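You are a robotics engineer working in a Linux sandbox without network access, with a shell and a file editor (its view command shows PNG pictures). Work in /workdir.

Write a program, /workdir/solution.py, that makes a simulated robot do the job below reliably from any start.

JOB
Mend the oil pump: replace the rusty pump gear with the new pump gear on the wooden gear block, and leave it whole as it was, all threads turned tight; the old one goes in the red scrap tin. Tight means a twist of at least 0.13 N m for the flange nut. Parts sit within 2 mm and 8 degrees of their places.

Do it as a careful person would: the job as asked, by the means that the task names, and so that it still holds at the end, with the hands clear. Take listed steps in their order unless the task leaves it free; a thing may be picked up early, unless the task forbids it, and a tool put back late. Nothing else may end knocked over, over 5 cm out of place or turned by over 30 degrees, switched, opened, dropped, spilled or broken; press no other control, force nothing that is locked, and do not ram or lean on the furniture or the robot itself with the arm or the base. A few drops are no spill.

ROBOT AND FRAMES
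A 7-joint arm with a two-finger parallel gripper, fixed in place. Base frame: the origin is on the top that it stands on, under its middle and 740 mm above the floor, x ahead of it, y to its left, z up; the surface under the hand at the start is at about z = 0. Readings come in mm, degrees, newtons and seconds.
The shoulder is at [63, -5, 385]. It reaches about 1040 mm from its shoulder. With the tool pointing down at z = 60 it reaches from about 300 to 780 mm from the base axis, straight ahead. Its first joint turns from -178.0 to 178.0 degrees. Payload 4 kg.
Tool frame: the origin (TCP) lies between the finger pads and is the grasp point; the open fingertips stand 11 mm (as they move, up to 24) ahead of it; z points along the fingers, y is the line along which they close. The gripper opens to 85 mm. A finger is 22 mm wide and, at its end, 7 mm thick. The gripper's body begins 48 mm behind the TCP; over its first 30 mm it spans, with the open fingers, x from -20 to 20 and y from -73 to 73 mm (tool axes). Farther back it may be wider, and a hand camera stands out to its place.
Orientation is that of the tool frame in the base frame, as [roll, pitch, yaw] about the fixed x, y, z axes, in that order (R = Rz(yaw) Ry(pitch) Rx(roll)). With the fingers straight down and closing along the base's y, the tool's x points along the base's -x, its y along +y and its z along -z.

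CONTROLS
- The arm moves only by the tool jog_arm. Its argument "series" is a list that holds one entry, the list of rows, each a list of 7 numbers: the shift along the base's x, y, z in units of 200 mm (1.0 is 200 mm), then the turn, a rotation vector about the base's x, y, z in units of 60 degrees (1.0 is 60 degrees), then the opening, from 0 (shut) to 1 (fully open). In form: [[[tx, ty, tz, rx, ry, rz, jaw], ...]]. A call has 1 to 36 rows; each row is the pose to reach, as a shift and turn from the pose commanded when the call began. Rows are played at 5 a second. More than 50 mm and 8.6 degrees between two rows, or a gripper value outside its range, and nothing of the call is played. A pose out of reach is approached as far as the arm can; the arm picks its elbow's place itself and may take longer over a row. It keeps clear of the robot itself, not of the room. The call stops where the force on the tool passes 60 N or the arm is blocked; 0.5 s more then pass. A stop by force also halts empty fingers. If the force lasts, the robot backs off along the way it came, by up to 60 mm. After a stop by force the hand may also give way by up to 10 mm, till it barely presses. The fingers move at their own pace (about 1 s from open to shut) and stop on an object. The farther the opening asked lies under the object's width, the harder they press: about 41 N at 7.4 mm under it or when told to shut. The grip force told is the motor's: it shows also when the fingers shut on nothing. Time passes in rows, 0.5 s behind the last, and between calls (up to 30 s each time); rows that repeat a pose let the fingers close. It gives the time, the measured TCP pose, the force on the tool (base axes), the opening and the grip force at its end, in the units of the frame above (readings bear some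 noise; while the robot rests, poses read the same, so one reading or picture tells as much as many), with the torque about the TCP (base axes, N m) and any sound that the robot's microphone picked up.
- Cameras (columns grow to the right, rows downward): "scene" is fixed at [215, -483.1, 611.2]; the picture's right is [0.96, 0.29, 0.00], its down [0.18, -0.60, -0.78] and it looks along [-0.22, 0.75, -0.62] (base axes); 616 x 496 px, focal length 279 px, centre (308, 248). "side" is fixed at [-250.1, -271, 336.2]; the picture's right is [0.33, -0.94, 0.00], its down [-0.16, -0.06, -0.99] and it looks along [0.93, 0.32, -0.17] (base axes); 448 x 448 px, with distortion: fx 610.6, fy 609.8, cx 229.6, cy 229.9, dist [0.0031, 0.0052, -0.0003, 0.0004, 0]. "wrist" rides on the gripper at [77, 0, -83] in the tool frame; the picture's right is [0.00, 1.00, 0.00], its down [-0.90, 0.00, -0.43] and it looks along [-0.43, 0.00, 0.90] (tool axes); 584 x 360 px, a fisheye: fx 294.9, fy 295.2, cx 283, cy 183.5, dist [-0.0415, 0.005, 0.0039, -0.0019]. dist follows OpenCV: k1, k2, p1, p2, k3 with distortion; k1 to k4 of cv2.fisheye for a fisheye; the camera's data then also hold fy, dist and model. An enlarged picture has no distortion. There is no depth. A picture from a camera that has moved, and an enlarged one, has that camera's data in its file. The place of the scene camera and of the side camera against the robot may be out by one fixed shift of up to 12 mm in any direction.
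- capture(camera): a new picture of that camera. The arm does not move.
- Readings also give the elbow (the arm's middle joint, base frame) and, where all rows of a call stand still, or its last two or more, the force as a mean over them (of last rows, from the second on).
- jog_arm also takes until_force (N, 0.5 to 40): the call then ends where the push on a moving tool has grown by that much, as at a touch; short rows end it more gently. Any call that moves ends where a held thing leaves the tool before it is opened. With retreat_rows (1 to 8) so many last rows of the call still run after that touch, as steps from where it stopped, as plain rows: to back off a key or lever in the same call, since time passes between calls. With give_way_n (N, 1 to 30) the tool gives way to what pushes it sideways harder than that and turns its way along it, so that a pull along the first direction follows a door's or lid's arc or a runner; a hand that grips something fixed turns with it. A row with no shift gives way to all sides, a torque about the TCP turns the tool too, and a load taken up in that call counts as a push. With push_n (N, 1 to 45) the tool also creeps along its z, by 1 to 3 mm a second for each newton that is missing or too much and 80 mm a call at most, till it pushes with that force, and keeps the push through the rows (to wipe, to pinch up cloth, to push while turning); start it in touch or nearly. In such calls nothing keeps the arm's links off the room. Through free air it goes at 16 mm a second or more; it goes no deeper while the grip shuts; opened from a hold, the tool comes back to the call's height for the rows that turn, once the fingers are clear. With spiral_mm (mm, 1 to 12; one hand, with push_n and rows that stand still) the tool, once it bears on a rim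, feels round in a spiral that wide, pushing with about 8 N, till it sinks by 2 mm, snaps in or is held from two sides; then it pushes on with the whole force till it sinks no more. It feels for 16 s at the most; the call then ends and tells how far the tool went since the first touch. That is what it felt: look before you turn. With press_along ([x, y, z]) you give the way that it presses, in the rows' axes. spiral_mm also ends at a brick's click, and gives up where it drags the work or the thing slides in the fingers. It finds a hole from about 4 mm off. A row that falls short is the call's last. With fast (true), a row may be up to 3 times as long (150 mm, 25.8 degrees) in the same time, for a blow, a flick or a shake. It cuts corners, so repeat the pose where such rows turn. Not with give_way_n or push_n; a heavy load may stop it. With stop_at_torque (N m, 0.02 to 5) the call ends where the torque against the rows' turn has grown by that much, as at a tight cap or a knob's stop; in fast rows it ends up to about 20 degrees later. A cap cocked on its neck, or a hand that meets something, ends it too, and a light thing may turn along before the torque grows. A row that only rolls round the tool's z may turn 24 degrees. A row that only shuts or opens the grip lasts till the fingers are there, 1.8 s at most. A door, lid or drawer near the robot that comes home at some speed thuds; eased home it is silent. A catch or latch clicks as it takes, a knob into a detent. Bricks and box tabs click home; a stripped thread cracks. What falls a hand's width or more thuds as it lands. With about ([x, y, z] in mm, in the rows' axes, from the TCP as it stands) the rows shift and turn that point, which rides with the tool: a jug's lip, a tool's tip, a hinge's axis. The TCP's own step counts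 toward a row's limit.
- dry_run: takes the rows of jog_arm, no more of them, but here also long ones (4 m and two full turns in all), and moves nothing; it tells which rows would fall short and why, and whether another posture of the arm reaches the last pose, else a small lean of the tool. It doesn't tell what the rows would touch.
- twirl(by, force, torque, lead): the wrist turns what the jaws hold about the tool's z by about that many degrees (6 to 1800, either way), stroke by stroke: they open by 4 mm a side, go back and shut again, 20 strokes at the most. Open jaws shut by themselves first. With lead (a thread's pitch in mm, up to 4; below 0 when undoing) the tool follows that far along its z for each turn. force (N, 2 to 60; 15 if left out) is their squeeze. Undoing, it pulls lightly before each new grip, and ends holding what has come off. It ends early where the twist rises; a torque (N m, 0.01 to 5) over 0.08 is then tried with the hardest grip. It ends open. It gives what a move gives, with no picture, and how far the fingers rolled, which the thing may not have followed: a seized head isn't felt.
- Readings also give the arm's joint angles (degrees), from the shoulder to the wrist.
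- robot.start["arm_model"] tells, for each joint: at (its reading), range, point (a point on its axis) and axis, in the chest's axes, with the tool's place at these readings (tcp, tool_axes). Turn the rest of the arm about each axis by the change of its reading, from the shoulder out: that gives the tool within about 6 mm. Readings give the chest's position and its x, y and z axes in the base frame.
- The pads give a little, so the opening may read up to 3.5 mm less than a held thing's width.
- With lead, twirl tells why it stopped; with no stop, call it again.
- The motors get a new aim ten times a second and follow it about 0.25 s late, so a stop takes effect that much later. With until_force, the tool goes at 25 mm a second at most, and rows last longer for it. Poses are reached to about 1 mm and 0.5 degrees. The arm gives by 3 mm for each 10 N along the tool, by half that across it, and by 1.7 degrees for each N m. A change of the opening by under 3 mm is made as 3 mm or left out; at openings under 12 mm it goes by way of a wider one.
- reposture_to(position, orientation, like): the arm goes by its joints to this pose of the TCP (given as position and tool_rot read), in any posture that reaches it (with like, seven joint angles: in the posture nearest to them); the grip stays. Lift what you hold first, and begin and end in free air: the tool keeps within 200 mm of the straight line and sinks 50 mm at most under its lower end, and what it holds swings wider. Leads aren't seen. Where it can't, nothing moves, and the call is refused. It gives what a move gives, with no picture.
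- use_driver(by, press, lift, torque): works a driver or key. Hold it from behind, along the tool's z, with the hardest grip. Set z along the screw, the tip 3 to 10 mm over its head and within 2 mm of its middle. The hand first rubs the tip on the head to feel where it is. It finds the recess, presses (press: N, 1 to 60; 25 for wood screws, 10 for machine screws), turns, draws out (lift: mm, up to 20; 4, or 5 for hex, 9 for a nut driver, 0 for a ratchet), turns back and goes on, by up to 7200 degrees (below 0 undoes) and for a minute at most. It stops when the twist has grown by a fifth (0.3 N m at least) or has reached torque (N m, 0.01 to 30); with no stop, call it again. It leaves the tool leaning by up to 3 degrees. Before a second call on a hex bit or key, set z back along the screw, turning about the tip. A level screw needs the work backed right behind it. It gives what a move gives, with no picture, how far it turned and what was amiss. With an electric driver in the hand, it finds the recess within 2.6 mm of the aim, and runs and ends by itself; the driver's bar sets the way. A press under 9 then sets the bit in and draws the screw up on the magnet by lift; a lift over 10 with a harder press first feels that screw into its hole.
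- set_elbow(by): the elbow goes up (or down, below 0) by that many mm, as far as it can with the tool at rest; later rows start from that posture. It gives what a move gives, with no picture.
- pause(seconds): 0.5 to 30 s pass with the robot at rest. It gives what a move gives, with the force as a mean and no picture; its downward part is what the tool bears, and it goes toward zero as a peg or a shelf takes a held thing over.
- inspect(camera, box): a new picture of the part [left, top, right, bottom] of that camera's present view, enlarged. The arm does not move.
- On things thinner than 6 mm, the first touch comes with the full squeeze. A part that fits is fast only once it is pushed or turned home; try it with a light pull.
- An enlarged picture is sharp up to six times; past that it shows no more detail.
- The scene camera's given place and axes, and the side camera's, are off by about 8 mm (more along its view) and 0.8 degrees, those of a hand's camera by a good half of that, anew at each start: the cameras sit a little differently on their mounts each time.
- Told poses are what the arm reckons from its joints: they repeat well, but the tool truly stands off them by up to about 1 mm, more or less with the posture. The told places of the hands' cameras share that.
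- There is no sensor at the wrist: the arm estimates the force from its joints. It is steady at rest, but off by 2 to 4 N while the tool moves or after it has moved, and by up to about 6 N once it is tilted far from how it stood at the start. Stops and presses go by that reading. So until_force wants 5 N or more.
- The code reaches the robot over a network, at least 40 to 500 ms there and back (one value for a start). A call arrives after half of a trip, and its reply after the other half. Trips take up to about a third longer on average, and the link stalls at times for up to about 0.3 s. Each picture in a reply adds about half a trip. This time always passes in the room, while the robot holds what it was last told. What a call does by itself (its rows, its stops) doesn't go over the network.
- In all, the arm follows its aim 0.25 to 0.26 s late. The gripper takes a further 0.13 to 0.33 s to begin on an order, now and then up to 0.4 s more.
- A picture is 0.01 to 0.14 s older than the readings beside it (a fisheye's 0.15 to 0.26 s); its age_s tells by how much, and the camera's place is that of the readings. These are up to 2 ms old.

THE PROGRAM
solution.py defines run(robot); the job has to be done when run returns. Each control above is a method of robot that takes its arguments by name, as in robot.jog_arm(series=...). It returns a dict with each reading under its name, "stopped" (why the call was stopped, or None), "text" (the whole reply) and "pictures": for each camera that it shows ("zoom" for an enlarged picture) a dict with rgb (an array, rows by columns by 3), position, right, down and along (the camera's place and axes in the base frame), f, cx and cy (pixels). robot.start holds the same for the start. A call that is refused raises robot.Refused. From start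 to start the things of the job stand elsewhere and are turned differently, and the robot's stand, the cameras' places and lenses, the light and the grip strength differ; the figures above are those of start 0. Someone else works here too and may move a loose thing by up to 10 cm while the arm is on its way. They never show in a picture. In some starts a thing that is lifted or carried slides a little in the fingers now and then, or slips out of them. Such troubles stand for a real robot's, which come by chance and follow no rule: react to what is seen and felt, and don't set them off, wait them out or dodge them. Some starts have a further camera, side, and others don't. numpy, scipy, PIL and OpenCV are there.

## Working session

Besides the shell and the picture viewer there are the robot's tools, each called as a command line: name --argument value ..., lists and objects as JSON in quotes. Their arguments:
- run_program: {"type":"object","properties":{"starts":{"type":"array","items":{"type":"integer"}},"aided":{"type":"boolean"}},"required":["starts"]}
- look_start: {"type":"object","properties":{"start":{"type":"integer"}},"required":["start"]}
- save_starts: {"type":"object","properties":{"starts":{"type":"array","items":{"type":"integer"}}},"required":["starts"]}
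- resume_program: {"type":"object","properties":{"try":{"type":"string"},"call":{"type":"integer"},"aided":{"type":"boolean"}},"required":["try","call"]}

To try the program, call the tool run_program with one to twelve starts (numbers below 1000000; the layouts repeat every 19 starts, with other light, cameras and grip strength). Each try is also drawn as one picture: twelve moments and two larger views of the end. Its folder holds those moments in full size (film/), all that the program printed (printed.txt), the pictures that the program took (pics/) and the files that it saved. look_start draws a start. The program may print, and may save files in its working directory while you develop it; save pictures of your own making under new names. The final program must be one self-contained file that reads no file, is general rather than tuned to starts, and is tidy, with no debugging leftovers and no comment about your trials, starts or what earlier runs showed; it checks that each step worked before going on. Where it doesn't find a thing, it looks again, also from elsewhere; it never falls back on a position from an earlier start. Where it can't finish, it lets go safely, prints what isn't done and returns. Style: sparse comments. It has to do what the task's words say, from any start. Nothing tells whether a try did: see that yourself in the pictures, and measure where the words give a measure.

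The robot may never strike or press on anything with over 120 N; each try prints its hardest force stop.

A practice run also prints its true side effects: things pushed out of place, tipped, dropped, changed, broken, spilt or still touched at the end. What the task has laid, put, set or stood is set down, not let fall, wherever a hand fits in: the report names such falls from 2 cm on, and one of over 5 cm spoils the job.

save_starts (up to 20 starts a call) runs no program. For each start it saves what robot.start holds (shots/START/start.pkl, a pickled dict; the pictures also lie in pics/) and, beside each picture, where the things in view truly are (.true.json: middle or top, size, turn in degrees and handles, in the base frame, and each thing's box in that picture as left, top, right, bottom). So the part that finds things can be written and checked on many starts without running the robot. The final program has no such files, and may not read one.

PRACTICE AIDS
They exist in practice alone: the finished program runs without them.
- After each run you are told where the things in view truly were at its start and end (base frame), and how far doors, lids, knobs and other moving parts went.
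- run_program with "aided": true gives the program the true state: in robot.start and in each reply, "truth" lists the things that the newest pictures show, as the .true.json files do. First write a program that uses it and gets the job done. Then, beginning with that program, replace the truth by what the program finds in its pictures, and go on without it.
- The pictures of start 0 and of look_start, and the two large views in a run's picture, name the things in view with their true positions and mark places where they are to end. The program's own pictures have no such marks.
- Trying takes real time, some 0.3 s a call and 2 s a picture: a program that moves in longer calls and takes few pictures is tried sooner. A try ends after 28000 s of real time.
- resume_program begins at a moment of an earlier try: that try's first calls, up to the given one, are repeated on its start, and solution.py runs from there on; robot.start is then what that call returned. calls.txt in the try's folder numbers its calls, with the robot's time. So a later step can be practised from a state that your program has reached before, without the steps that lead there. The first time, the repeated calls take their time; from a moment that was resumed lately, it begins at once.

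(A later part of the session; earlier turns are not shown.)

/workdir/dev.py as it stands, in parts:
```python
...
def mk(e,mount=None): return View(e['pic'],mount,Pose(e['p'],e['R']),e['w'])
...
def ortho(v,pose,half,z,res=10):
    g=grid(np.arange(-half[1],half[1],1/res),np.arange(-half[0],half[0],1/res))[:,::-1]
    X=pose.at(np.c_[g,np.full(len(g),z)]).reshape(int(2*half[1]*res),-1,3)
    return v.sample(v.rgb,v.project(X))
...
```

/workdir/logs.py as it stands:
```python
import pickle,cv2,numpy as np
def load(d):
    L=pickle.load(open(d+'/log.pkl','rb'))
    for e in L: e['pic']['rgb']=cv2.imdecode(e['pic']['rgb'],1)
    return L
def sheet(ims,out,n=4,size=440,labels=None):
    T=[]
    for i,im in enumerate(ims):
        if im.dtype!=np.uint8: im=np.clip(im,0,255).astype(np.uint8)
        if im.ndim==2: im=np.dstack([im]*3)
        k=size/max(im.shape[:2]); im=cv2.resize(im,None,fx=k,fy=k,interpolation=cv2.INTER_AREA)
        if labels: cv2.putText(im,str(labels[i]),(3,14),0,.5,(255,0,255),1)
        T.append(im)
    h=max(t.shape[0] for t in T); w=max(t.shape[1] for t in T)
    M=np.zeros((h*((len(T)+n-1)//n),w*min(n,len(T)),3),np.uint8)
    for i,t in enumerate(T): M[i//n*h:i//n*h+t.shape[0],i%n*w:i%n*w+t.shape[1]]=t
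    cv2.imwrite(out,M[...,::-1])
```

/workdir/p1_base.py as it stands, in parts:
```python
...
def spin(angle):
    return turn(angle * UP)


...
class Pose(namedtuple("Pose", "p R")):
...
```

```bash
cd /workdir && cat p1_base.py p2_vision.py dev.py t1.py
```

```text
"""Mend the oil pump: take it apart, swap the rusty gear for the new one, and rebuild it."""
import itertools
from collections import namedtuple

import cv2
import numpy as np
from scipy import ndimage
from scipy.spatial.transform import Rotation

UP = np.array([0.0, 0.0, 1.0])
EYE = np.eye(3)


class Trouble(Exception):
    """The job cannot go on."""


# ---------------------------------------------------------------- geometry

def wrap(angle, period=360):
    return (angle + period / 2) % period - period / 2


def unit(angle):
    return np.array([np.cos(np.radians(angle)), np.sin(np.radians(angle)), 0.0])


def heading(v):
    return float(np.degrees(np.arctan2(v[1], v[0])))


def flat(p, z=0.0):
    return np.array([p[0], p[1], z], float)


def norm(v):
    return np.linalg.norm(v, axis=-1)


def turn(v):
    return Rotation.from_rotvec(np.asarray(v, float), degrees=True).as_matrix()


def rotvec(R):
    return Rotation.from_matrix(R).as_rotvec(degrees=True)


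def spin(angle):
    return turn(angle * UP)


def lean(axis):
    return float(np.degrees(np.arccos(np.clip(axis[2], -1, 1))))


def down(yaw):
    """Tool axes with the fingers straight down and the camera on the side of yaw."""
    return np.column_stack([unit(yaw), unit(yaw - 90), -UP])


def grid(*axes):
    return np.stack(np.meshgrid(*axes, indexing="ij"), -1).reshape(-1, len(axes)).astype(float)


def box_points(low, high, step):
    return grid(*[np.linspace(a, b, int(np.ceil((b - a) / step)) + 1) for a, b in zip(low, high)])


class Pose(namedtuple("Pose", "p R")):
    def __matmul__(self, other):
        return Pose(self.at(other.p), self.R @ other.R)

    def at(self, points):
        return np.asarray(points, float) @ self.R.T + self.p

    def shifted(self, shift):
        return Pose(self.p + shift, self.R)

    @property
    def inv(self):
        return Pose(-self.R.T @ self.p, self.R.T)

    @property
    def yaw(self):
        return heading(self.R[:, 0])

    @property
    def axis(self):
        return self.R[:, 2]


# ---------------------------------------------------------------- shapes

def circle(radius, x=0.0, y=0.0, corners=40, start=0.0):
    a = np.radians(start + np.arange(corners) * 360 / corners)
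    return np.column_stack([x + radius * np.cos(a), y + radius * np.sin(a)])


def rounded(length, width, radius):
    a = np.radians(np.linspace(0, 90, 7))
    quarter = np.column_stack([length / 2 + radius * (np.cos(a) - 1), width / 2 + radius * (np.sin(a) - 1)])
    return np.vstack([quarter, quarter[::-1] * [-1, 1], -quarter, quarter[::-1] * [1, -1]])


class Shape:
    """A solid made of prisms, with the edges that a camera sees of it."""
    CELL = 0.5

    def __init__(self, half, low, high, spacing):
        self.corner = np.array([-half[0] - 1.0, -half[1] - 1.0, low - 1.0])
        size = np.array([2 * half[0], 2 * half[1], high - low]) + 2
        self.solid = np.zeros(np.ceil(size / self.CELL).astype(int), bool)
        self.spacing = spacing
        self.points, self.tangents = np.zeros((0, 3)), np.zeros((0, 3))
        self.cylinders = []
        self.hull = np.zeros((0, 3))

    def fill(self, outline, z0, z1, solid=True):
        mask = np.zeros(self.solid.shape[:2], np.uint8)
        cells = (outline - self.corner[:2]) / self.CELL - 0.5
        cv2.fillPoly(mask, [np.round(cells[:, ::-1] * 16).astype(np.int32)], 1, shift=4)
        mask = (cv2.erode if solid else cv2.dilate)(mask, np.ones((3, 3), np.uint8))
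        k0, k1 = ((np.array([z0 + 0.4, z1 - 0.4]) - self.corner[2]) / self.CELL).round().astype(int)
        self.solid[mask > 0, max(k0 - 2 * (not solid), 0):k1 + 2 * (not solid)] = solid
        if solid:
            self.hull = np.vstack([self.hull] + [np.c_[outline, np.full(len(outline), z)] for z in (z0, z1)])

    def stroke(self, path):
        path = np.asarray(path, float)
        steps = np.diff(path, axis=0)
        ends = np.r_[0, np.cumsum(norm(steps))]
        count = max(1, round(ends[-1] / self.spacing))
        along = (np.arange(count) + 0.5) * ends[-1] / count
        i = np.searchsorted(ends, along) - 1
        tangents = steps[i] / norm(steps[i])[:, None]
        self.points = np.vstack([self.points, path[i] + tangents * (along - ends[i])[:, None]])
        self.tangents = np.vstack([self.tangents, tangents])

    def ring(self, outline, *heights):
        for z in heights:
            self.stroke([(x, y, z) for x, y in np.vstack([outline, outline[:1]])])

    def cylinder(self, radius, z0, z1, x=0.0):
        self.fill(circle(radius, x), z0, z1)
        self.cylinders.append((x, radius, np.arange(z0 + 1, z1 - 0.5, self.spacing)))

    def edges(self, eye):
        """Edge points and their directions that are in sight from eye (own frame)."""
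        points, tangents = [self.points], [self.tangents]
        for x, radius, heights in self.cylinders:
            d = eye[:2] - (x, 0)
            if norm(d) > 3 * radius:
                for side in (-1, 1):
                    foot = radius * unit(heading(d) + side * np.degrees(np.arccos(radius / norm(d)))) + (x, 0, 0)
                    points.append(foot + heights[:, None] * UP)
                    tangents.append(np.tile(UP, (len(heights), 1)))
        points, tangents = np.vstack(points), np.vstack(tangents)
        rays = (eye - points) / norm(eye - points)[:, None]
        probes = points[:, None] + rays[:, None] * (0.8 + np.arange(30) ** 1.22)[:, None]
        cells = np.clip(((probes - self.corner) / self.CELL).astype(int), 0, np.array(self.solid.shape) - 1)
        seen = ~self.solid[cells[..., 0], cells[..., 1], cells[..., 2]].any(1)
        seen &= np.abs((rays * tangents).sum(1)) < 0.96
        return points[seen], tangents[seen]


# ---------------------------------------------------------------- pictures

def finger_tip(width):
    """How far the fingertips stand ahead of the TCP."""
    return 24.3 - 57.15 * (1 - np.sqrt(1 - (width / 114.3 - 0.103) ** 2))


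def finger_boxes(width):
    """Boxes (tool frame) round the pad, the finger and the links on the +y side."""
    y, z = width / 2, finger_tip(width)
    return [((-11, y, z - 38), (11, y + 7, z)),
            ((-8, y + 7, z - 45), (8, y + 15, z - 3)),
            ((-20, y, z - 60), (20, y + 30, z - 36)),
            ((-20, min(y, 12), -85), (20, max(y + 32, 62), z - 55))]


class View:
    """A picture with its camera and its field of edge directions."""

    def __init__(self, picture, mount=None, tool=None, width=None):
        self.rgb = np.asarray(picture["rgb"])
        self.lens = {k: v for k, v in picture.items() if k != "rgb"}
        axes = np.column_stack([picture["right"], picture["down"], picture["along"]])
        self.told = Pose(np.array(picture["position"], float), Rotation.from_matrix(axes).as_matrix())
        self.camera = self.told if mount is None else self.told @ mount
        self.clear = np.ones(self.rgb.shape[:2], np.uint8)
        if tool is not None:
            self.hide_fingers(tool, width)
        self.fields = {}

    def hide_fingers(self, tool, width):
        for (low, high), side in itertools.product(finger_boxes(width), (1, -1)):
            pixels = self.project(tool.at(box_points(low, high, 15) * (1, side, 1)))
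            cv2.fillConvexPoly(self.clear, cv2.convexHull(np.clip(pixels, -5000, 5000).astype(np.int32)), 0)
        self.clear = cv2.erode(self.clear, np.ones((9, 9), np.uint8))

    def project(self, points):
        return lens_pixels(self.lens, self.camera.inv.at(points))

    def scale(self, point):
        """Pixels per mm at a point."""
        return self.lens["f"] / max(self.camera.inv.at(point)[2], 20.0)

    def sample(self, image, pixels):
        pixels = np.asarray(pixels, np.float32)
        return cv2.remap(image, pixels[..., 0], pixels[..., 1], cv2.INTER_LINEAR)

    def shows(self, pixels):
        h, w = self.clear.shape
        u, v = np.moveaxis(np.clip(pixels, -1, 9999).round().astype(int), -1, 0)
        return (u > 2) & (v > 2) & (u < w - 3) & (v < h - 3) & (self.clear[v.clip(0, h - 1), u.clip(0, w - 1)] > 0)

    def field(self, blur):
        """Edge direction as a double-angle vector whose length saturates at 1."""
        blur = round(blur * 2) / 2
        if blur not in self.fields:
            if "tensor" not in self.fields:
                image = cv2.GaussianBlur(np.log(self.rgb.astype(np.float32) + 25), (0, 0), 1.0)
                gx, gy = (cv2.Sobel(image, cv2.CV_32F, *d, scale=1 / 8) for d in ((1, 0), (0, 1)))
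                self.fields["tensor"] = np.dstack([(gx * gx - gy * gy).sum(2), 2 * (gx * gy).sum(2),
                                                   (gx * gx + gy * gy).sum(2)]) * self.clear[..., None]
            tensor = cv2.GaussianBlur(self.fields["tensor"], (0, 0), max(blur, 0.5))
            power = tensor[..., 2]
            floor = 2 * np.median(power[self.clear > 0]) + 2 * cv2.GaussianBlur(power, (0, 0), 2 * blur + 3) ** 0.5 * 0.012
            self.fields[blur] = tensor[..., :2] / (power + floor + 1e-5)[..., None]
        return self.fields[blur]

    def outline(self, shape, pose):
        """Edge points of a shape at a pose: place, pixel and normal in the picture."""
        points, tangents = shape.edges(pose.inv.at(self.camera.p))
        points = pose.at(points)
        pixels = self.project(points)
        along = self.project(points + 0.2 * tangents @ pose.R.T) - pixels
        return points, pixels, along[:, ::-1] * (-1, 1) / (norm(along)[:, None] + 1e-9)

    def colours(self):
        """Colours with the cast of the light taken out, as logarithms."""
        if "colours" not in self.fields:
            image = np.log(cv2.GaussianBlur(self.rgb.astype(np.float32), (0, 0), 0.8) + 6)
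            tint = image - image.mean(2, keepdims=True)
            lit = (self.clear > 0) & (image.mean(2) > 3.6)
            self.fields["colours"] = image - np.median(tint[lit] if lit.any() else tint[0], axis=0)
        return self.fields["colours"]


def lens_pixels(lens, v):
    if lens.get("model") == "fisheye":
        r = np.hypot(v[..., 0], v[..., 1]) + 1e-9
        t = np.arctan2(r, v[..., 2])
        k = t * (1 + sum(c * t ** (2 * i + 2) for i, c in enumerate(lens["dist"]))) / r
    else:
        k = 1 / np.maximum(v[..., 2], 1e-3)
    return v[..., :2] * k[..., None] * (lens["f"], lens.get("fy", lens["f"])) + (lens["cx"] - 0.5, lens["cy"] - 0.5)


def doubled(normals):
    return np.column_stack([normals[:, 0] ** 2 - normals[:, 1] ** 2, 2 * normals[:, 0] * normals[:, 1]])


def edge_gaps(view, shape, pose, reach):
    """For each edge point: the gap (mm) to the likeliest edge in the picture, its weight and its gradient."""
    points, pixels, normals = view.outline(shape, pose)
    seen = view.shows(pixels)
    points, pixels, normals = points[seen], pixels[seen], normals[seen]
    if len(points) < 8:
        return np.zeros((0, 3)), np.zeros((0, 3)), np.zeros(0), np.zeros(0)
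    scale = view.scale(pose.p)
    span = max(2.0, reach * scale)
    steps = np.arange(-np.ceil(2 * span) - 1, np.ceil(2 * span) + 2)
    profile = (view.sample(view.field(1), pixels[:, None] + normals[:, None] * steps[:, None])
               * doubled(normals)[:, None]).sum(2)
    left, mid, right = profile[:, :-2], profile[:, 1:-1], profile[:, 2:]
    merit = mid * ((mid >= left) & (mid > right)) * np.exp(-0.5 * (steps[1:-1] / span) ** 2)
    best = np.arange(len(points)), merit.argmax(1)
    bend = np.minimum(left[best] + right[best] - 2 * mid[best], -1e-6)
    gaps = steps[1:-1][best[1]] + np.clip(0.5 * (left[best] - right[best]) / bend, -0.5, 0.5)
    slopes = np.column_stack([((view.project(points + 0.1 * d) - pixels) * normals).sum(1) for d in EYE]) * 10
    return points, slopes / scale, gaps / scale, np.clip(merit[best], 0, 1) ** 2


def agreement(views, shape, pose):
    """How well the pictures bear out a shape at a pose: about 0 for chance, 1 at best."""
    total, count, wanted = 0.0, 0, 0
    for view in views:
        _, pixels, normals = view.outline(shape, pose)
        seen = view.shows(pixels)
        if seen.any():
            field = view.field(max(1.0, 0.2 * view.scale(pose.p)))
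            total += (view.sample(field, pixels[None, seen])[0] * doubled(normals[seen])).sum()
        count, wanted = count + seen.sum(), wanted + len(seen)
    return total / max(count, 0.4 * wanted, 1)


def fit(views, shape, pose, slack, axes=EYE, reach=2.0):
    """Pull a shape's edges onto the pictures; slack: play in mm and degrees along and about axes."""
    start, stiffness = pose, 1 / np.maximum(np.asarray(slack, float), 1e-3) ** 2
    for span in np.geomspace(reach, 0.35, 9):
        moved = np.r_[(pose.p - start.p) @ axes, rotvec(pose.R @ start.R.T) @ axes]
        normal, push = np.diag(stiffness), -stiffness * moved
        for view in views:
            points, slopes, gaps, weights = edge_gaps(view, shape, pose, span)
            rows = np.hstack([slopes @ axes, np.radians(np.cross(points - pose.p, slopes)) @ axes])
            weighted = rows.T * weights / (0.3 + span * span)
            normal, push = normal + weighted @ rows, push + weighted @ gaps
        step = np.linalg.solve(normal, push)
        pose = Pose(pose.p + axes @ step[:3], turn(axes @ step[3:]) @ pose.R)
    return pose


def calibrate(views, shape, pose, mount, reach=3.0):
    """Find the upright shape's place and the error of the hand camera's mount together."""
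    stiffness = 1 / np.array([100, 100, 1e-3, 1e-3, 1e-3, 100, 6, 6, 6, 0.8, 0.8, 0.8]) ** 2
    for span in np.geomspace(reach, 0.35, 14):
        normal, push = np.diag(stiffness), -stiffness * np.r_[np.zeros(6), mount.p, rotvec(mount.R)]
        for view in views:
            points, slopes, gaps, weights = edge_gaps(view, shape, pose, span)
            camera = view.camera
            rows = np.hstack([slopes, np.radians(np.cross(points - pose.p, slopes)), -slopes @ camera.R,
                              -np.radians(np.cross(points - camera.p, slopes)) @ camera.R])
            weighted = rows.T * weights / (0.3 + span * span)
            normal, push = normal + weighted @ rows, push + weighted @ gaps
        step = np.linalg.solve(normal, push)
        pose, mount = Pose(pose.p + step[:3], turn(step[3:6]) @ pose.R), mount @ Pose(step[6:9], turn(step[9:]))
        for view in views:
            view.camera = view.told @ mount
    return pose, mount
import glob,sys,pickle
for f in sorted(glob.glob('/workdir/p[0-9]_*.py')): exec(compile(open(f).read(),f,'exec'))
from logs import load,sheet
IDENT=Pose(np.zeros(3),EYE)
def mk(e,mount=None): return View(e['pic'],mount,Pose(e['p'],e['R']),e['w'])
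def tru(e,name,near=None):
    c=[t for t in e['truth'] if t['name']==name]
    if near is not None: c.sort(key=lambda t:norm(np.array(t['centre'])-near))
    return c[0] if c else None
def ortho(v,pose,half,z,res=10):
    g=grid(np.arange(-half[1],half[1],1/res),np.arange(-half[0],half[0],1/res))[:,::-1]
    X=pose.at(np.c_[g,np.full(len(g),z)]).reshape(int(2*half[1]*res),-1,3)
    return v.sample(v.rgb,v.project(X))
def draw(v,*sp,k=1):
    im=cv2.resize(v.rgb,None,fx=k,fy=k) if k!=1 else v.rgb.copy()
    for shape,pose in sp:
        _,px,_=v.outline(shape,pose)
        for u,ok in zip(px,v.shows(px)):
            cv2.circle(im,tuple((((u+.5)*k-.5)*16).clip(-1e5,1e5).astype(int).tolist()),12,(0,255,0) if ok else (255,0,0),-1,shift=4)
    return im
from dev import *
def mkpump(L=140,W=56,R=16,BL=170,BW=90,BZ=10):
    s=Shape((90,52),0,93,2.5)
    s.fill(rounded(BL,BW,1),0,BZ); s.ring(rounded(BL,BW,1),BZ)
    s.fill(rounded(L,W,R),10,76); s.ring(rounded(L,W,R),76)
    for x in(-17.5,17.5): s.ring(circle(10,x),79)
    for x in(-56,56): s.fill(circle(9,x),76,88)
    return s
S=mkpump()
L=load('runs/009_start9'); E=[e for e in L if e['tag']=='pump']; V=[mk(e) for e in E]
pose=Pose(np.array([630,-240,0.]),spin(180))
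pose,mount=calibrate(V,S,pose,IDENT,5); print(pose.p,pose.yaw,mount.p,rotvec(mount.R),agreement(V,S,pose))
ims=[draw(V[1],(S,pose))]
g=mk([e for e in L if e['tag']=='gears'][0],mount); ims.append(ortho(g,pose,(45,45),52,8))
e=[e for e in L if e['tag']=='gear_near'][0]; ims.append(e['pic']['rgb'])
L=load('runs/009_start3'); ims+=[e['pic']['rgb'] for e in L if e['tag']=='gear_tipped'][:2]
L=load('runs/009_start15'); ims+=[e['pic']['rgb'] for e in L if e['tag']=='gear_tipped'][:1]
sheet(ims,'v/a.png',3,584)
```

```bash
cd /workdir && cat lib1.py aided.py logs.py tr.sh
```

```text
import numpy as np, cv2, pickle
from scipy.spatial.transform import Rotation as Rot
UP=np.array([0,0,1.])
def wrap(a,period=360): return (a+period/2)%period-period/2
def unit(a): return np.array([np.cos(np.radians(a)),np.sin(np.radians(a)),0.])
def turn(v): return Rot.from_rotvec(np.asarray(v,float),degrees=True).as_matrix()
def rotvec(R): return Rot.from_matrix(R).as_rotvec(degrees=True)
def down(yaw): return np.column_stack([unit(yaw),unit(yaw-90),-UP])
def heading(v): return float(np.degrees(np.arctan2(v[1],v[0])))
def tip(w): return 24.3-57.15*(1-np.sqrt(1-(w/114.3-0.103)**2))
class Arm:
    def __init__(s,robot):
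        s.robot=robot; s.take(robot.start); s.aim_p,s.aim_R=s.p,s.R; s.jaw=min(85,s.width) if s.last['grasp_force']<5 else 0
        s.hub=np.array([60.,0,0])
    def take(s,r):
        s.last=r; s.p=np.array(r['position'],float); s.R=Rot.from_euler('xyz',r['tool_rot'],degrees=True).as_matrix()
        s.width=r['width']; [print('EXTRA',k,r[k]) for k in r if k not in ('stopped','text','time','position','tool_rot','wrist_force','mean force','torque','width','grasp_force','joint angles','elbow','chest position','chest axes','truth','pictures','arm_model') and 'allow' not in k]; s.force=np.array(r.get('mean force',r['wrist_force'])); s.stopped=r['stopped']
    def rows(s,poses):
        return [[[float(v) for v in (*(p-s.aim_p)/200,*rotvec(R@s.aim_R.T)/60,w/85)] for p,R,w in poses]]
    def play(s,poses,free=True,**kw):
        for i in range(0,len(poses),36):
            part=poses[i:i+36]
            s.take(s.robot.jog_arm(series=s.rows(part),**kw))
            s.aim_p,s.aim_R,s.jaw=part[-1]
            miss=np.linalg.norm(s.p-s.aim_p)>3 or np.linalg.norm(rotvec(s.R@s.aim_R.T))>2
            if s.stopped or miss:
                print('MISS' if not s.stopped else 'STOPPED '+s.stopped[:150],s.aim_p,s.p,s.width,s.last['time'])
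                s.aim_p,s.aim_R=s.p,s.R
                return False
            if free:
                s.aim_p=s.aim_p+0.3*(s.p-s.aim_p); s.aim_R=turn(0.3*rotvec(s.R@s.aim_R.T))@s.aim_R
        return True
    def line(s,p=None,R=None,w=None,step=35,hold=0,**kw):
        p=s.aim_p if p is None else np.asarray(p,float); R=s.aim_R if R is None else R; w=s.jaw if w is None else w
        d=p-s.aim_p; rv=rotvec(R@s.aim_R.T)
        n=int(max(1,np.ceil(np.linalg.norm(d)/step),np.ceil(np.linalg.norm(rv)/8)))
        return s.play([(s.aim_p+d*min(k/n,1),turn(rv*min(k/n,1))@s.aim_R,w) for k in range(1,n+1+hold)],**kw)
    def grip(s,w): return s.play([(s.aim_p,s.aim_R,w)],free=False)
    def bearing(s,p): return heading(p-s.hub)
    def arc(s,p,yaw,w=None):
        w=s.jaw if w is None else w; p=np.asarray(p,float)
        a0=s.bearing(s.aim_p); a1=a0+wrap(s.bearing(p)-a0)
        r0,r1=np.hypot(*(s.aim_p-s.hub)[:2]),np.hypot(*(p-s.hub)[:2])
        y0=heading(s.aim_R[:,0]); j7=s.last['joint angles'][6]
        y0=a0+j7+wrap(y0-a0-j7); y1=a1+wrap(yaw-a1)
        n=int(np.ceil(max(1,np.linalg.norm([r1-r0,np.radians(a1-a0)*max(r0,r1),p[2]-s.aim_p[2]])/38,abs(y1-y0)/8)))
        return s.play([(s.hub+(r0+(r1-r0)*t)*unit(a0+(a1-a0)*t)+UP*(s.aim_p[2]+(p[2]-s.aim_p[2])*t),down(y0+(y1-y0)*t),w) for t in np.arange(1,n+1)/n])
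    def cap(s,cam='wrist',box=None):
        return s.robot.capture(camera=cam) if box is None else s.robot.inspect(camera=cam,box=box)
    def brief(s,tag=''):
        r=s.last; print(tag,r['time'],r['position'],r['tool_rot'],'F',r['wrist_force'],'T',r['torque'],'w',r['width'],r['grasp_force'],r['stopped'],r['joint angles'])
    def tr(s,*name):
        return [(t['name'],t['centre'],t['yaw'],t['tilt']) for t in s.cap()['truth'] if any(n in t['name'] for n in name) and 'centre' in t]
def fisheye(pic,X):
    d=np.asarray(X,float)-pic['position']; v=np.array([d@pic['right'],d@pic['down'],d@pic['along']])
    r=np.hypot(v[0],v[1]); t=np.arctan2(r,v[2]); k=pic['dist']
    td=t*(1+k[0]*t**2+k[1]*t**4+k[2]*t**6+k[3]*t**8)
    return np.array([pic['cx']+pic['f']*td*v[0]/max(r,1e-9),pic['cy']+pic['fy']*td*v[1]/max(r,1e-9)])
class Job:
    def __init__(s,robot):
        s.a=Arm(robot); s.robot=robot; s.log=[]; s.known={}; s.note(robot.start)
        w=robot.start['pictures']['wrist']; s.wr={k:v for k,v in w.items() if k!='rgb'}
        s.cp=s.a.R.T@(w['position']-s.a.p); s.cR=s.a.R.T@np.column_stack([w['right'],w['down'],w['along']])
    def note(s,r):
        s.truth=r['truth']
    def get(s,name,near=None):
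        c=[t for t in s.truth if t['name']==name]
        if near is not None: c.sort(key=lambda t:np.linalg.norm(np.array(t['centre'])-near))
        return c[0] if c else None
    def shot(s,tag,X=None,size=None):
        a=s.a
        if X is None: r=a.cap(); pic=r['pictures']['wrist']
        else:
            M=a.R@s.cR; pic=dict(s.wr,position=a.p+a.R@s.cp,right=M[:,0],down=M[:,1],along=M[:,2])
            u=fisheye(pic,X); h=max(49,295*size/np.linalg.norm(X-pic['position']))
            r=a.cap(box=[int(max(0,u[0]-h)),int(max(0,u[1]-h)),int(min(584,u[0]+h)),int(min(360,u[1]+h))]); pic=r['pictures']['zoom']
        s.note(r); pic=dict(pic); pic['rgb']=cv2.imencode('.png',pic['rgb'])[1]
        s.log.append(dict(tag=tag,pic=pic,p=a.p,R=a.R,w=a.width,truth=r['truth'],X=X))
    def face(s,p,yaw,period):
        b=s.a.bearing(p); return b+wrap(yaw-b,period)
    def hop(s,p,yaw,z=135,w=None):
        a=s.a
        if a.aim_p[2]<z-1: a.line(np.r_[a.aim_p[:2],z])
        a.arc(np.r_[p[:2],max(z,p[2])],yaw,w)
        if p[2]<z: a.line(p)
    def inhand(s,tag,name,size,dz):
        a=s.a; s.shot(tag,a.p-dz*UP,size); t=s.get(name,a.p)
        print(tag,'w',a.width,None if t is None else (np.round(a.R.T@(t['centre']-a.p),1),t['tilt'],round(wrap(t['yaw']-heading(a.R[:,0])))))
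        return t
    def strokes(s,n,z,y0,sign,count,span=240,**kw):
        a=s.a; k=span//24
        for i in range(count):
            dz=sign*1.5*span/360
            poses=[(n+z*UP,down(y0),0)]+[(n+(z+dz*j/k)*UP,down(y0+sign*span*j/k),0) for j in range(1,k+1)]
            ok=a.play(poses,free=False,fast=True,**kw); a.brief(' turn')
            z+=dz
            if not ok or i==count-1: return z
            a.play([(a.aim_p,a.aim_R,28)]+[(n+z*UP,down(y0+sign*span*(1-j/k)),28) for j in range(1,k+1)],fast=True)
    def spot(s,half,avoid):
        best=None
        for x in range(-200,260,10):
            for y in range(-260,-80,10):
                p=s.C+x*s.ax+y*s.ay; r=np.hypot(*(p-s.a.hub)[:2])
                if not 290<r<660: continue
                if any(abs((p-q)@s.ax)<half[0]+h[0] and abs((p-q)@s.ay)<half[1]+h[1] for q,h in avoid): continue
                c=np.hypot(x,y)
                if best is None or c<best[0]: best=(c,p)
        avoid.append((best[1],half)); return best[1]
    def setdown(s,p,yaw,z,w):
        a=s.a; s.hop(p+(z+8)*UP,yaw,w=0); print('predown',a.tr('flange','cover','wear'),a.p); a.line(p+(z-3)*UP,until_force=6,free=False); a.brief('down'); a.grip(w); a.line(a.aim_p+40*UP)
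    def run(s):
        a=s.a; t=s.get('pump cover')
        if t is None: s.note(a.cap('scene')); t=s.get('pump cover')
        C=s.C=np.r_[t['centre'][:2],0.]; yaw=t['yaw']; ax=s.ax=unit(yaw); ay=s.ay=unit(yaw+90); b=a.bearing(C)
        a.line(np.r_[a.aim_p[:2],max(330,a.aim_p[2])])
        r=np.hypot(*(C-a.hub)[:2]); things={}
        for dy,rr in ((0,min(r,640)),(60,min(r,640)),(-60,min(r,640))):
            a.arc(a.hub+rr*unit(b)+330*UP,b+dy); s.shot('over')
            for t in s.truth:
                if not(t['name']=='pump gear' and t['centre'][2]>35): things[t['name']]=t
        for dy in (-80,0,80):
            a.arc(C+160*UP,b+dy); s.shot('pump',C+50*UP,105)
        gear=np.array(things['pump gear']['centre'],float)
        avoid=[(gear,(45,45)),(C+170*ax-30*ay,(40,40)),(C,(90,60)),(C-210*ax+35*ay,(85,90))]
        spots={n:s.spot(h,avoid) for n,h in (('pump cover',(78,48)),('brass wear plate',(78,48)),(1,(25,25)),(-1,(25,25)))}
        print(spots)
        for sg in (1,-1):
            n=C+56*sg*ax; y0=s.face(n,yaw+30+120,60)-120
            s.hop(n+130*UP,y0,w=30); s.shot('nut_on',n+86*UP,25); a.line(n+104.3*UP,step=15)
            z=s.strokes(n,104.3,y0,1,11)
            a.line(a.aim_p+14*UP,until_force=8,free=False); a.brief('lift'); s.inhand('nut_hand','flange nut',24,20)
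            s.setdown(spots[sg],a.bearing(spots[sg]),28,30); s.shot('nut_table',spots[sg]+6*UP,30)
        py=s.face(C,yaw,180)
        for name,z0,zt in (('pump cover',57,61),('brass wear plate',52,53)):
            s.hop(C+135*UP,py,w=70); s.shot(name+'_on',C+60*UP,90)
            a.line(C+(zt+19.8)*UP,step=20); a.grip(0); a.line(C+(zt+19.8+48)*UP,step=8); s.inhand(name+'_hand',name,75,15)
            p=spots[name]; s.setdown(p,s.face(p,yaw,180),zt+19.8-z0,68); a.line(p+130*UP); s.shot(name+'_table',p+10*UP,100)
        s.hop(C+135*UP,py,w=26); s.shot('gears',C+52*UP,70)
        t=s.get('rusty pump gear'); sg=np.sign((t['centre']-C)@ax); seat=C+17.5*sg*ax; print('rusty',sg,t)
        a.line(seat+115*UP); a.line(seat+79*UP,step=15); a.grip(0); a.brief('gear grip'); a.line(seat+165*UP,step=10); s.inhand('rusty_hand','rusty pump gear',36,30)
        tin=np.r_[things['scrap']['top'][:2],0.]
        s.hop(tin+165*UP,a.bearing(tin),z=165); s.shot('tin'); s.shot('tin_z',tin+20*UP,90)
        t=s.get('scrap'); print('tin',tin,t)
        if t: tin=np.r_[t['top'][:2],0.]
        a.line(tin+80*UP); a.line(tin+62*UP,until_force=6,free=False); a.brief('tin'); a.grip(28); a.line(tin+140*UP); s.shot('tin_done',tin+20*UP,90)
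        g=np.r_[gear[:2],0.]
        s.hop(g+150*UP,a.bearing(g),z=150,w=50); s.shot('gear_wide'); s.shot('gear',gear,50)
        t=s.get('pump gear',gear); print('gear',gear,t); g=np.r_[t['centre'][:2],0.]
        if t['tilt']>5:
            for dy in (-70,0,70):
                a.arc(g+110*UP,a.bearing(g)+dy); s.shot('gear_tipped',gear,45)
            return
        gy=t['yaw']; hy=s.face(g,gy,36); a.line(g+110*UP,down(hy),w=28); s.shot('gear_near',g+35*UP,35)
        a.line(g+65*UP,step=15); a.grip(0); a.brief('new grip'); a.line(g+165*UP,step=20); t=s.inhand('gear_hand','pump gear',36,30); rel=t['yaw']-heading(a.R[:,0])
        s.hop(seat+165*UP,py,z=165); s.shot('gear_over',seat+60*UP,60)
        o=s.get('pump gear',C-17.5*sg*ax+42*UP); print('other',o)
        ty=py+wrap(2*yaw+18-o['yaw']-rel-py,36)
        a.line(seat+122*UP,down(ty),step=20); s.inhand('gear_hand2','pump gear',36,30)
        a.line(seat+77*UP,until_force=8,free=False); a.brief('gear in'); a.grip(24); a.line(seat+135*UP); s.shot('gears2',C+52*UP,70); print([t for t in s.truth if t['name']=='pump gear'])
        for name,z0,zt in (('brass wear plate',52,53),('pump cover',57,61)):
            p=spots[name]; s.hop(p+130*UP,s.face(p,yaw,180),w=68); s.shot(name+'_table',p+10*UP,100)
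            t=s.get(name); print(p,t); p=np.r_[t['centre'][:2],0.]
            a.line(p+(zt-z0+40)*UP,down(s.face(p,t['yaw'],180))); a.line(p+(zt-z0+19.8)*UP,step=10); a.grip(0); a.brief('grip')
            s.hop(C+(zt-z0+19.8+98)*UP,py); s.inhand(name+'_hand',name,75,15)
            a.line(C+(zt+19.8-2)*UP,until_force=10,free=False); a.brief('on'); a.grip(68); a.line(C+135*UP); s.shot(name+'_on',C+60*UP,90); print(s.get(name))
        for sg in (1,-1):
            p=spots[sg]; s.hop(p+70*UP,a.bearing(p),w=30); s.shot('nut_table',p+6*UP,30)
            t=s.get('flange nut',p); print(p,t); p=np.r_[t['centre'][:2],0.]
            a.line(p+45*UP,down(s.face(p,t['yaw']+30,60))); a.line(p+28*UP,step=10); a.grip(0); a.brief('nut grip')
            n=C+56*sg*ax; y0=a.bearing(n)+120
            s.hop(n+135*UP,y0); s.inhand('nut_hand','flange nut',24,20)
            a.line(n+124*UP); a.line(n+110*UP,until_force=6,free=False); a.brief('nut on'); print(a.tr('flange'))
            z=s.strokes(n,a.p[2]-0.3,y0,-1,8); print(a.tr('flange'))
            r=s.robot.twirl(by=900,lead=1.5,torque=0.25,force=20); a.take(r); a.aim_p,a.aim_R,a.jaw=a.p,a.R,a.width
            a.brief('twirl'); print(r['text'].split('chest axes')[1][60:]); a.line(n+135*UP); s.shot('nut_on',n+86*UP,25); print([t for t in s.truth if 'flange' in t['name']])
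        a.line(C+200*UP); s.shot('end')
def run(robot):
    import sys; sys.stdout=open('trace.txt','w')
    j=Job(robot)
    try: j.run()
    finally: pickle.dump(j.log,open('log.pkl','wb')); sys.stdout.flush()
import pickle,cv2,numpy as np
def load(d):
    L=pickle.load(open(d+'/log.pkl','rb'))
    for e in L: e['pic']['rgb']=cv2.imdecode(e['pic']['rgb'],1)
    return L
def sheet(ims,out,n=4,size=440,labels=None):
    T=[]
    for i,im in enumerate(ims):
        if im.dtype!=np.uint8: im=np.clip(im,0,255).astype(np.uint8)
        if im.ndim==2: im=np.dstack([im]*3)
        k=size/max(im.shape[:2]); im=cv2.resize(im,None,fx=k,fy=k,interpolation=cv2.INTER_AREA)
        if labels: cv2.putText(im,str(labels[i]),(3,14),0,.5,(255,0,255),1)
        T.append(im)
    h=max(t.shape[0] for t in T); w=max(t.shape[1] for t in T)
    M=np.zeros((h*((len(T)+n-1)//n),w*min(n,len(T)),3),np.uint8)
    for i,t in enumerate(T): M[i//n*h:i//n*h+t.shape[0],i%n*w:i%n*w+t.shape[1]]=t
    cv2.imwrite(out,M[...,::-1])
grep -v -E '^ turn|fingers rolled|strokes|s rolled|^stopped' $1/trace.txt | grep -v 'STOPPED.*changed by as much' | sed -e 's/stopped in row.*as far along as the tool got/STOP/' -e 's/; the commanded pose is now the measured one//' -e 's/ T \[[^]]*\]//' -e 's/ \[[^]]*\]$//' -e "s/'size': \[[^]]*\], //g" -e "s/, 'foot_top_z': \[[^]]*\]//g" -e "s/'name': //g" -e "s/'centre': //g" -e 's/\.0\b//g' -e 's/array//g' -e 's/np.float64//g' -e 's/\(\.[0-9]\)[0-9]*/\1/g' -e 's/  */ /g' | cut -c1-190
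```

```bash
cd /workdir && cat > t2.py <<'E'
from dev import *
L=load('runs/009_start9'); 
print([e['tag'] for e in L])
E=[e for e in L if e['tag']=='pump']
for t in E[1]['truth']: print(t)
ims=[e['pic']['rgb'] for e in E]
ims+=[e['pic']['rgb'] for e in L if e['tag'] in('pump cover_on','gears','brass wear plate_on')][:3]
sheet(ims,'v/a.png',3,584)
E
python t2.py
```

```text
['over', 'over', 'over', 'pump', 'pump', 'pump', 'nut_on', 'nut_hand', 'nut_table', 'nut_on', 'nut_hand', 'nut_table', 'pump cover_on', 'pump cover_hand', 'pump cover_table', 'brass wear plate_on', 'brass wear plate_hand', 'brass wear plate_table', 'gears', 'rusty_hand', 'tin', 'tin_z', 'tin_done', 'gear_wide', 'gear', 'gear_near', 'gear_hand', 'gear_over', 'gear_hand2', 'gears2', 'brass wear plate_table', 'brass wear plate_hand', 'brass wear plate_on', 'pump cover_table', 'pump cover_hand', 'pump cover_on', 'nut_table', 'nut_hand', 'nut_on', 'nut_table', 'nut_hand', 'nut_on', 'end']
{'name': 'pump gear', 'centre': [537.0, -96.0, 28.0], 'size': [42.0, 40.0, 56.0], 'yaw': -92.0, 'tilt': 0, 'foot_top_z': [0.0, 56.0]}
{'name': 'brass wear plate', 'centre': [630.0, -240.0, 55.0], 'size': [140.0, 56.0, 5.0], 'yaw': 180.0, 'tilt': 0, 'foot_top_z': [52.0, 57.0]}
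{'name': 'pump cover', 'centre': [630.0, -240.0, 69.0], 'size': [140.0, 56.0, 22.0], 'yaw': -180.0, 'tilt': 0, 'foot_top_z': [57.0, 80.0]}
{'name': 'flange nut', 'centre': [686.0, -240.0, 82.0], 'size': [21.0, 21.0, 12.0], 'yaw': -180.0, 'tilt': 0, 'foot_top_z': [76.0, 88.0]}
{'name': 'flange nut', 'centre': [574.0, -240.0, 82.0], 'size': [21.0, 21.0, 12.0], 'yaw': -180.0, 'tilt': 0, 'foot_top_z': [76.0, 88.0]}
{'name': 'scrap', 'top': [464.0, -340.0, 4.0], 'size': [114.0, 94.0], 'yaw': -178.0}
{'name': 'wooden gear block', 'centre': [460.0, -210.0, 13.0], 'size': [60.0, 60.0, 26.0], 'yaw': -180.0, 'tilt': 0, 'foot_top_z': [0.0, 26.0]}
{'name': 'red scrap tin', 'centre': [464.0, -340.0, 18.0], 'size': [120.0, 100.0, 35.0], 'yaw': -178.0, 'tilt': 0, 'foot_top_z': [0.0, 35.0]}
{'name': 'ribbed wooden rest', 'centre': [840.0, -275.0, 8.0], 'size': [160.0, 170.0, 16.0], 'yaw': -180.0, 'tilt': 0, 'foot_top_z': [0.0, 16.0]}
{'name': 'oil pump leaflet', 'centre': [733.0, -524.0, 133.0], 'size': [420.0, 193.0, 265.0], 'yaw': 179.0, 'tilt': 0, 'foot_top_z': [0.0, 265.0]}
{'name': 'black lock washer', 'centre': [340.0, -275.0, 19.0], 'size': [31.0, 31.0, 3.0], 'yaw': -37.0, 'tilt': 0, 'foot_top_z': [17.0, 20.0]}
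{'name': 'distance sleeve', 'centre': [340.0, -190.0, 15.0], 'size': [34.0, 34.0, 12.0], 'yaw': -70.0, 'tilt': 0, 'foot_top_z': [9.0, 21.0]}
{'name': 'needle bearing', 'centre': [255.0, -275.0, 22.0], 'size': [31.0, 31.0, 26.0], 'yaw': -169.0, 'tilt': 0, 'foot_top_z': [9.0, 35.0]}
{'name': 'yellow-ringed gear', 'centre': [255.0, -190.0, 18.0], 'size': [47.0, 47.0, 17.0], 'yaw': -81.0, 'tilt': 0, 'foot_top_z': [9.0, 26.0]}
{'name': 'left gear board', 'centre': [255.0, -275.0, 9.0], 'size': [250.0, 250.0, 17.0], 'yaw': -180.0, 'tilt': 0, 'foot_top_z': [0.0, 17.0]}
{'name': 'red-ringed gear', 'centre': [255.0, -360.0, 22.0], 'size': [57.0, 57.0, 26.0], 'yaw': -158.0, 'tilt': 0, 'foot_top_z': [9.0, 35.0]}
```

View /workdir/v/a.png

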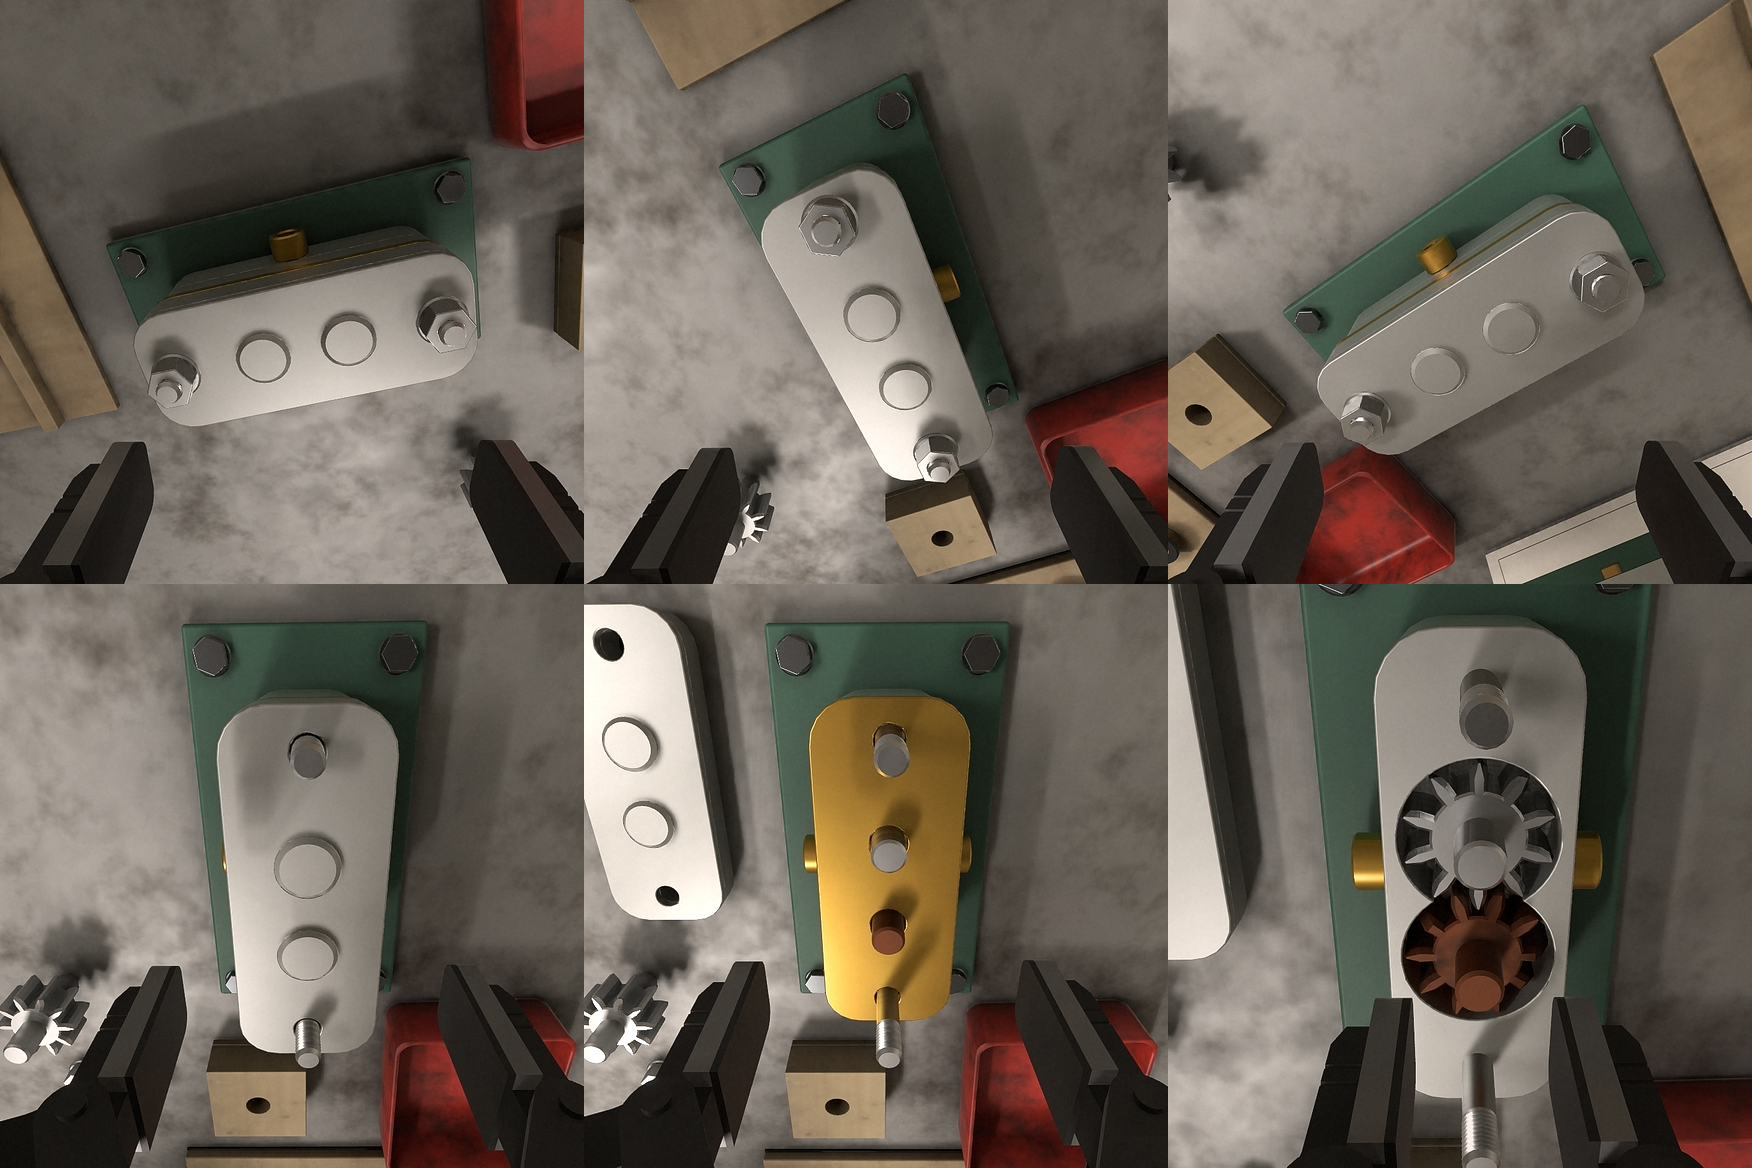

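```bash
cd /workdir && cat > t2.py <<'E'
from dev import *
L=load('runs/009_start9'); 
E=[e for e in L if e['tag']=='pump']
pose=Pose(np.array([630,-240,0.]),spin(180))
def gridded(im,half,res):
    im=im.copy()
    for x in range(-half[0]//10*10,half[0]+1,10): 
        u=int((x+half[0])*res); im[:,max(0,u):u+1]=(im[:,max(0,u):u+1]*0.5+np.array([0,120,120])*(1 if x%50 else 0)+np.array([120,0,120])*(0 if x%50 else 1))
    for y in range(-half[1]//10*10,half[1]+1,10): 
        u=int((y+half[1])*res); im[max(0,u):u+1]=(im[max(0,u):u+1]*0.5+np.array([0,120,120])*(1 if y%50 else 0)+np.array([120,0,120])*(0 if y%50 else 1))
    return im
ims=[]
for z in (76,8):
  for e in E:
    ims.append(gridded(ortho(mk(e),pose,(100,60),z,3),(100,60),3))
sheet(ims,'v/a.png',3,600)
E
python t2.py
```

```text
(no output)
```

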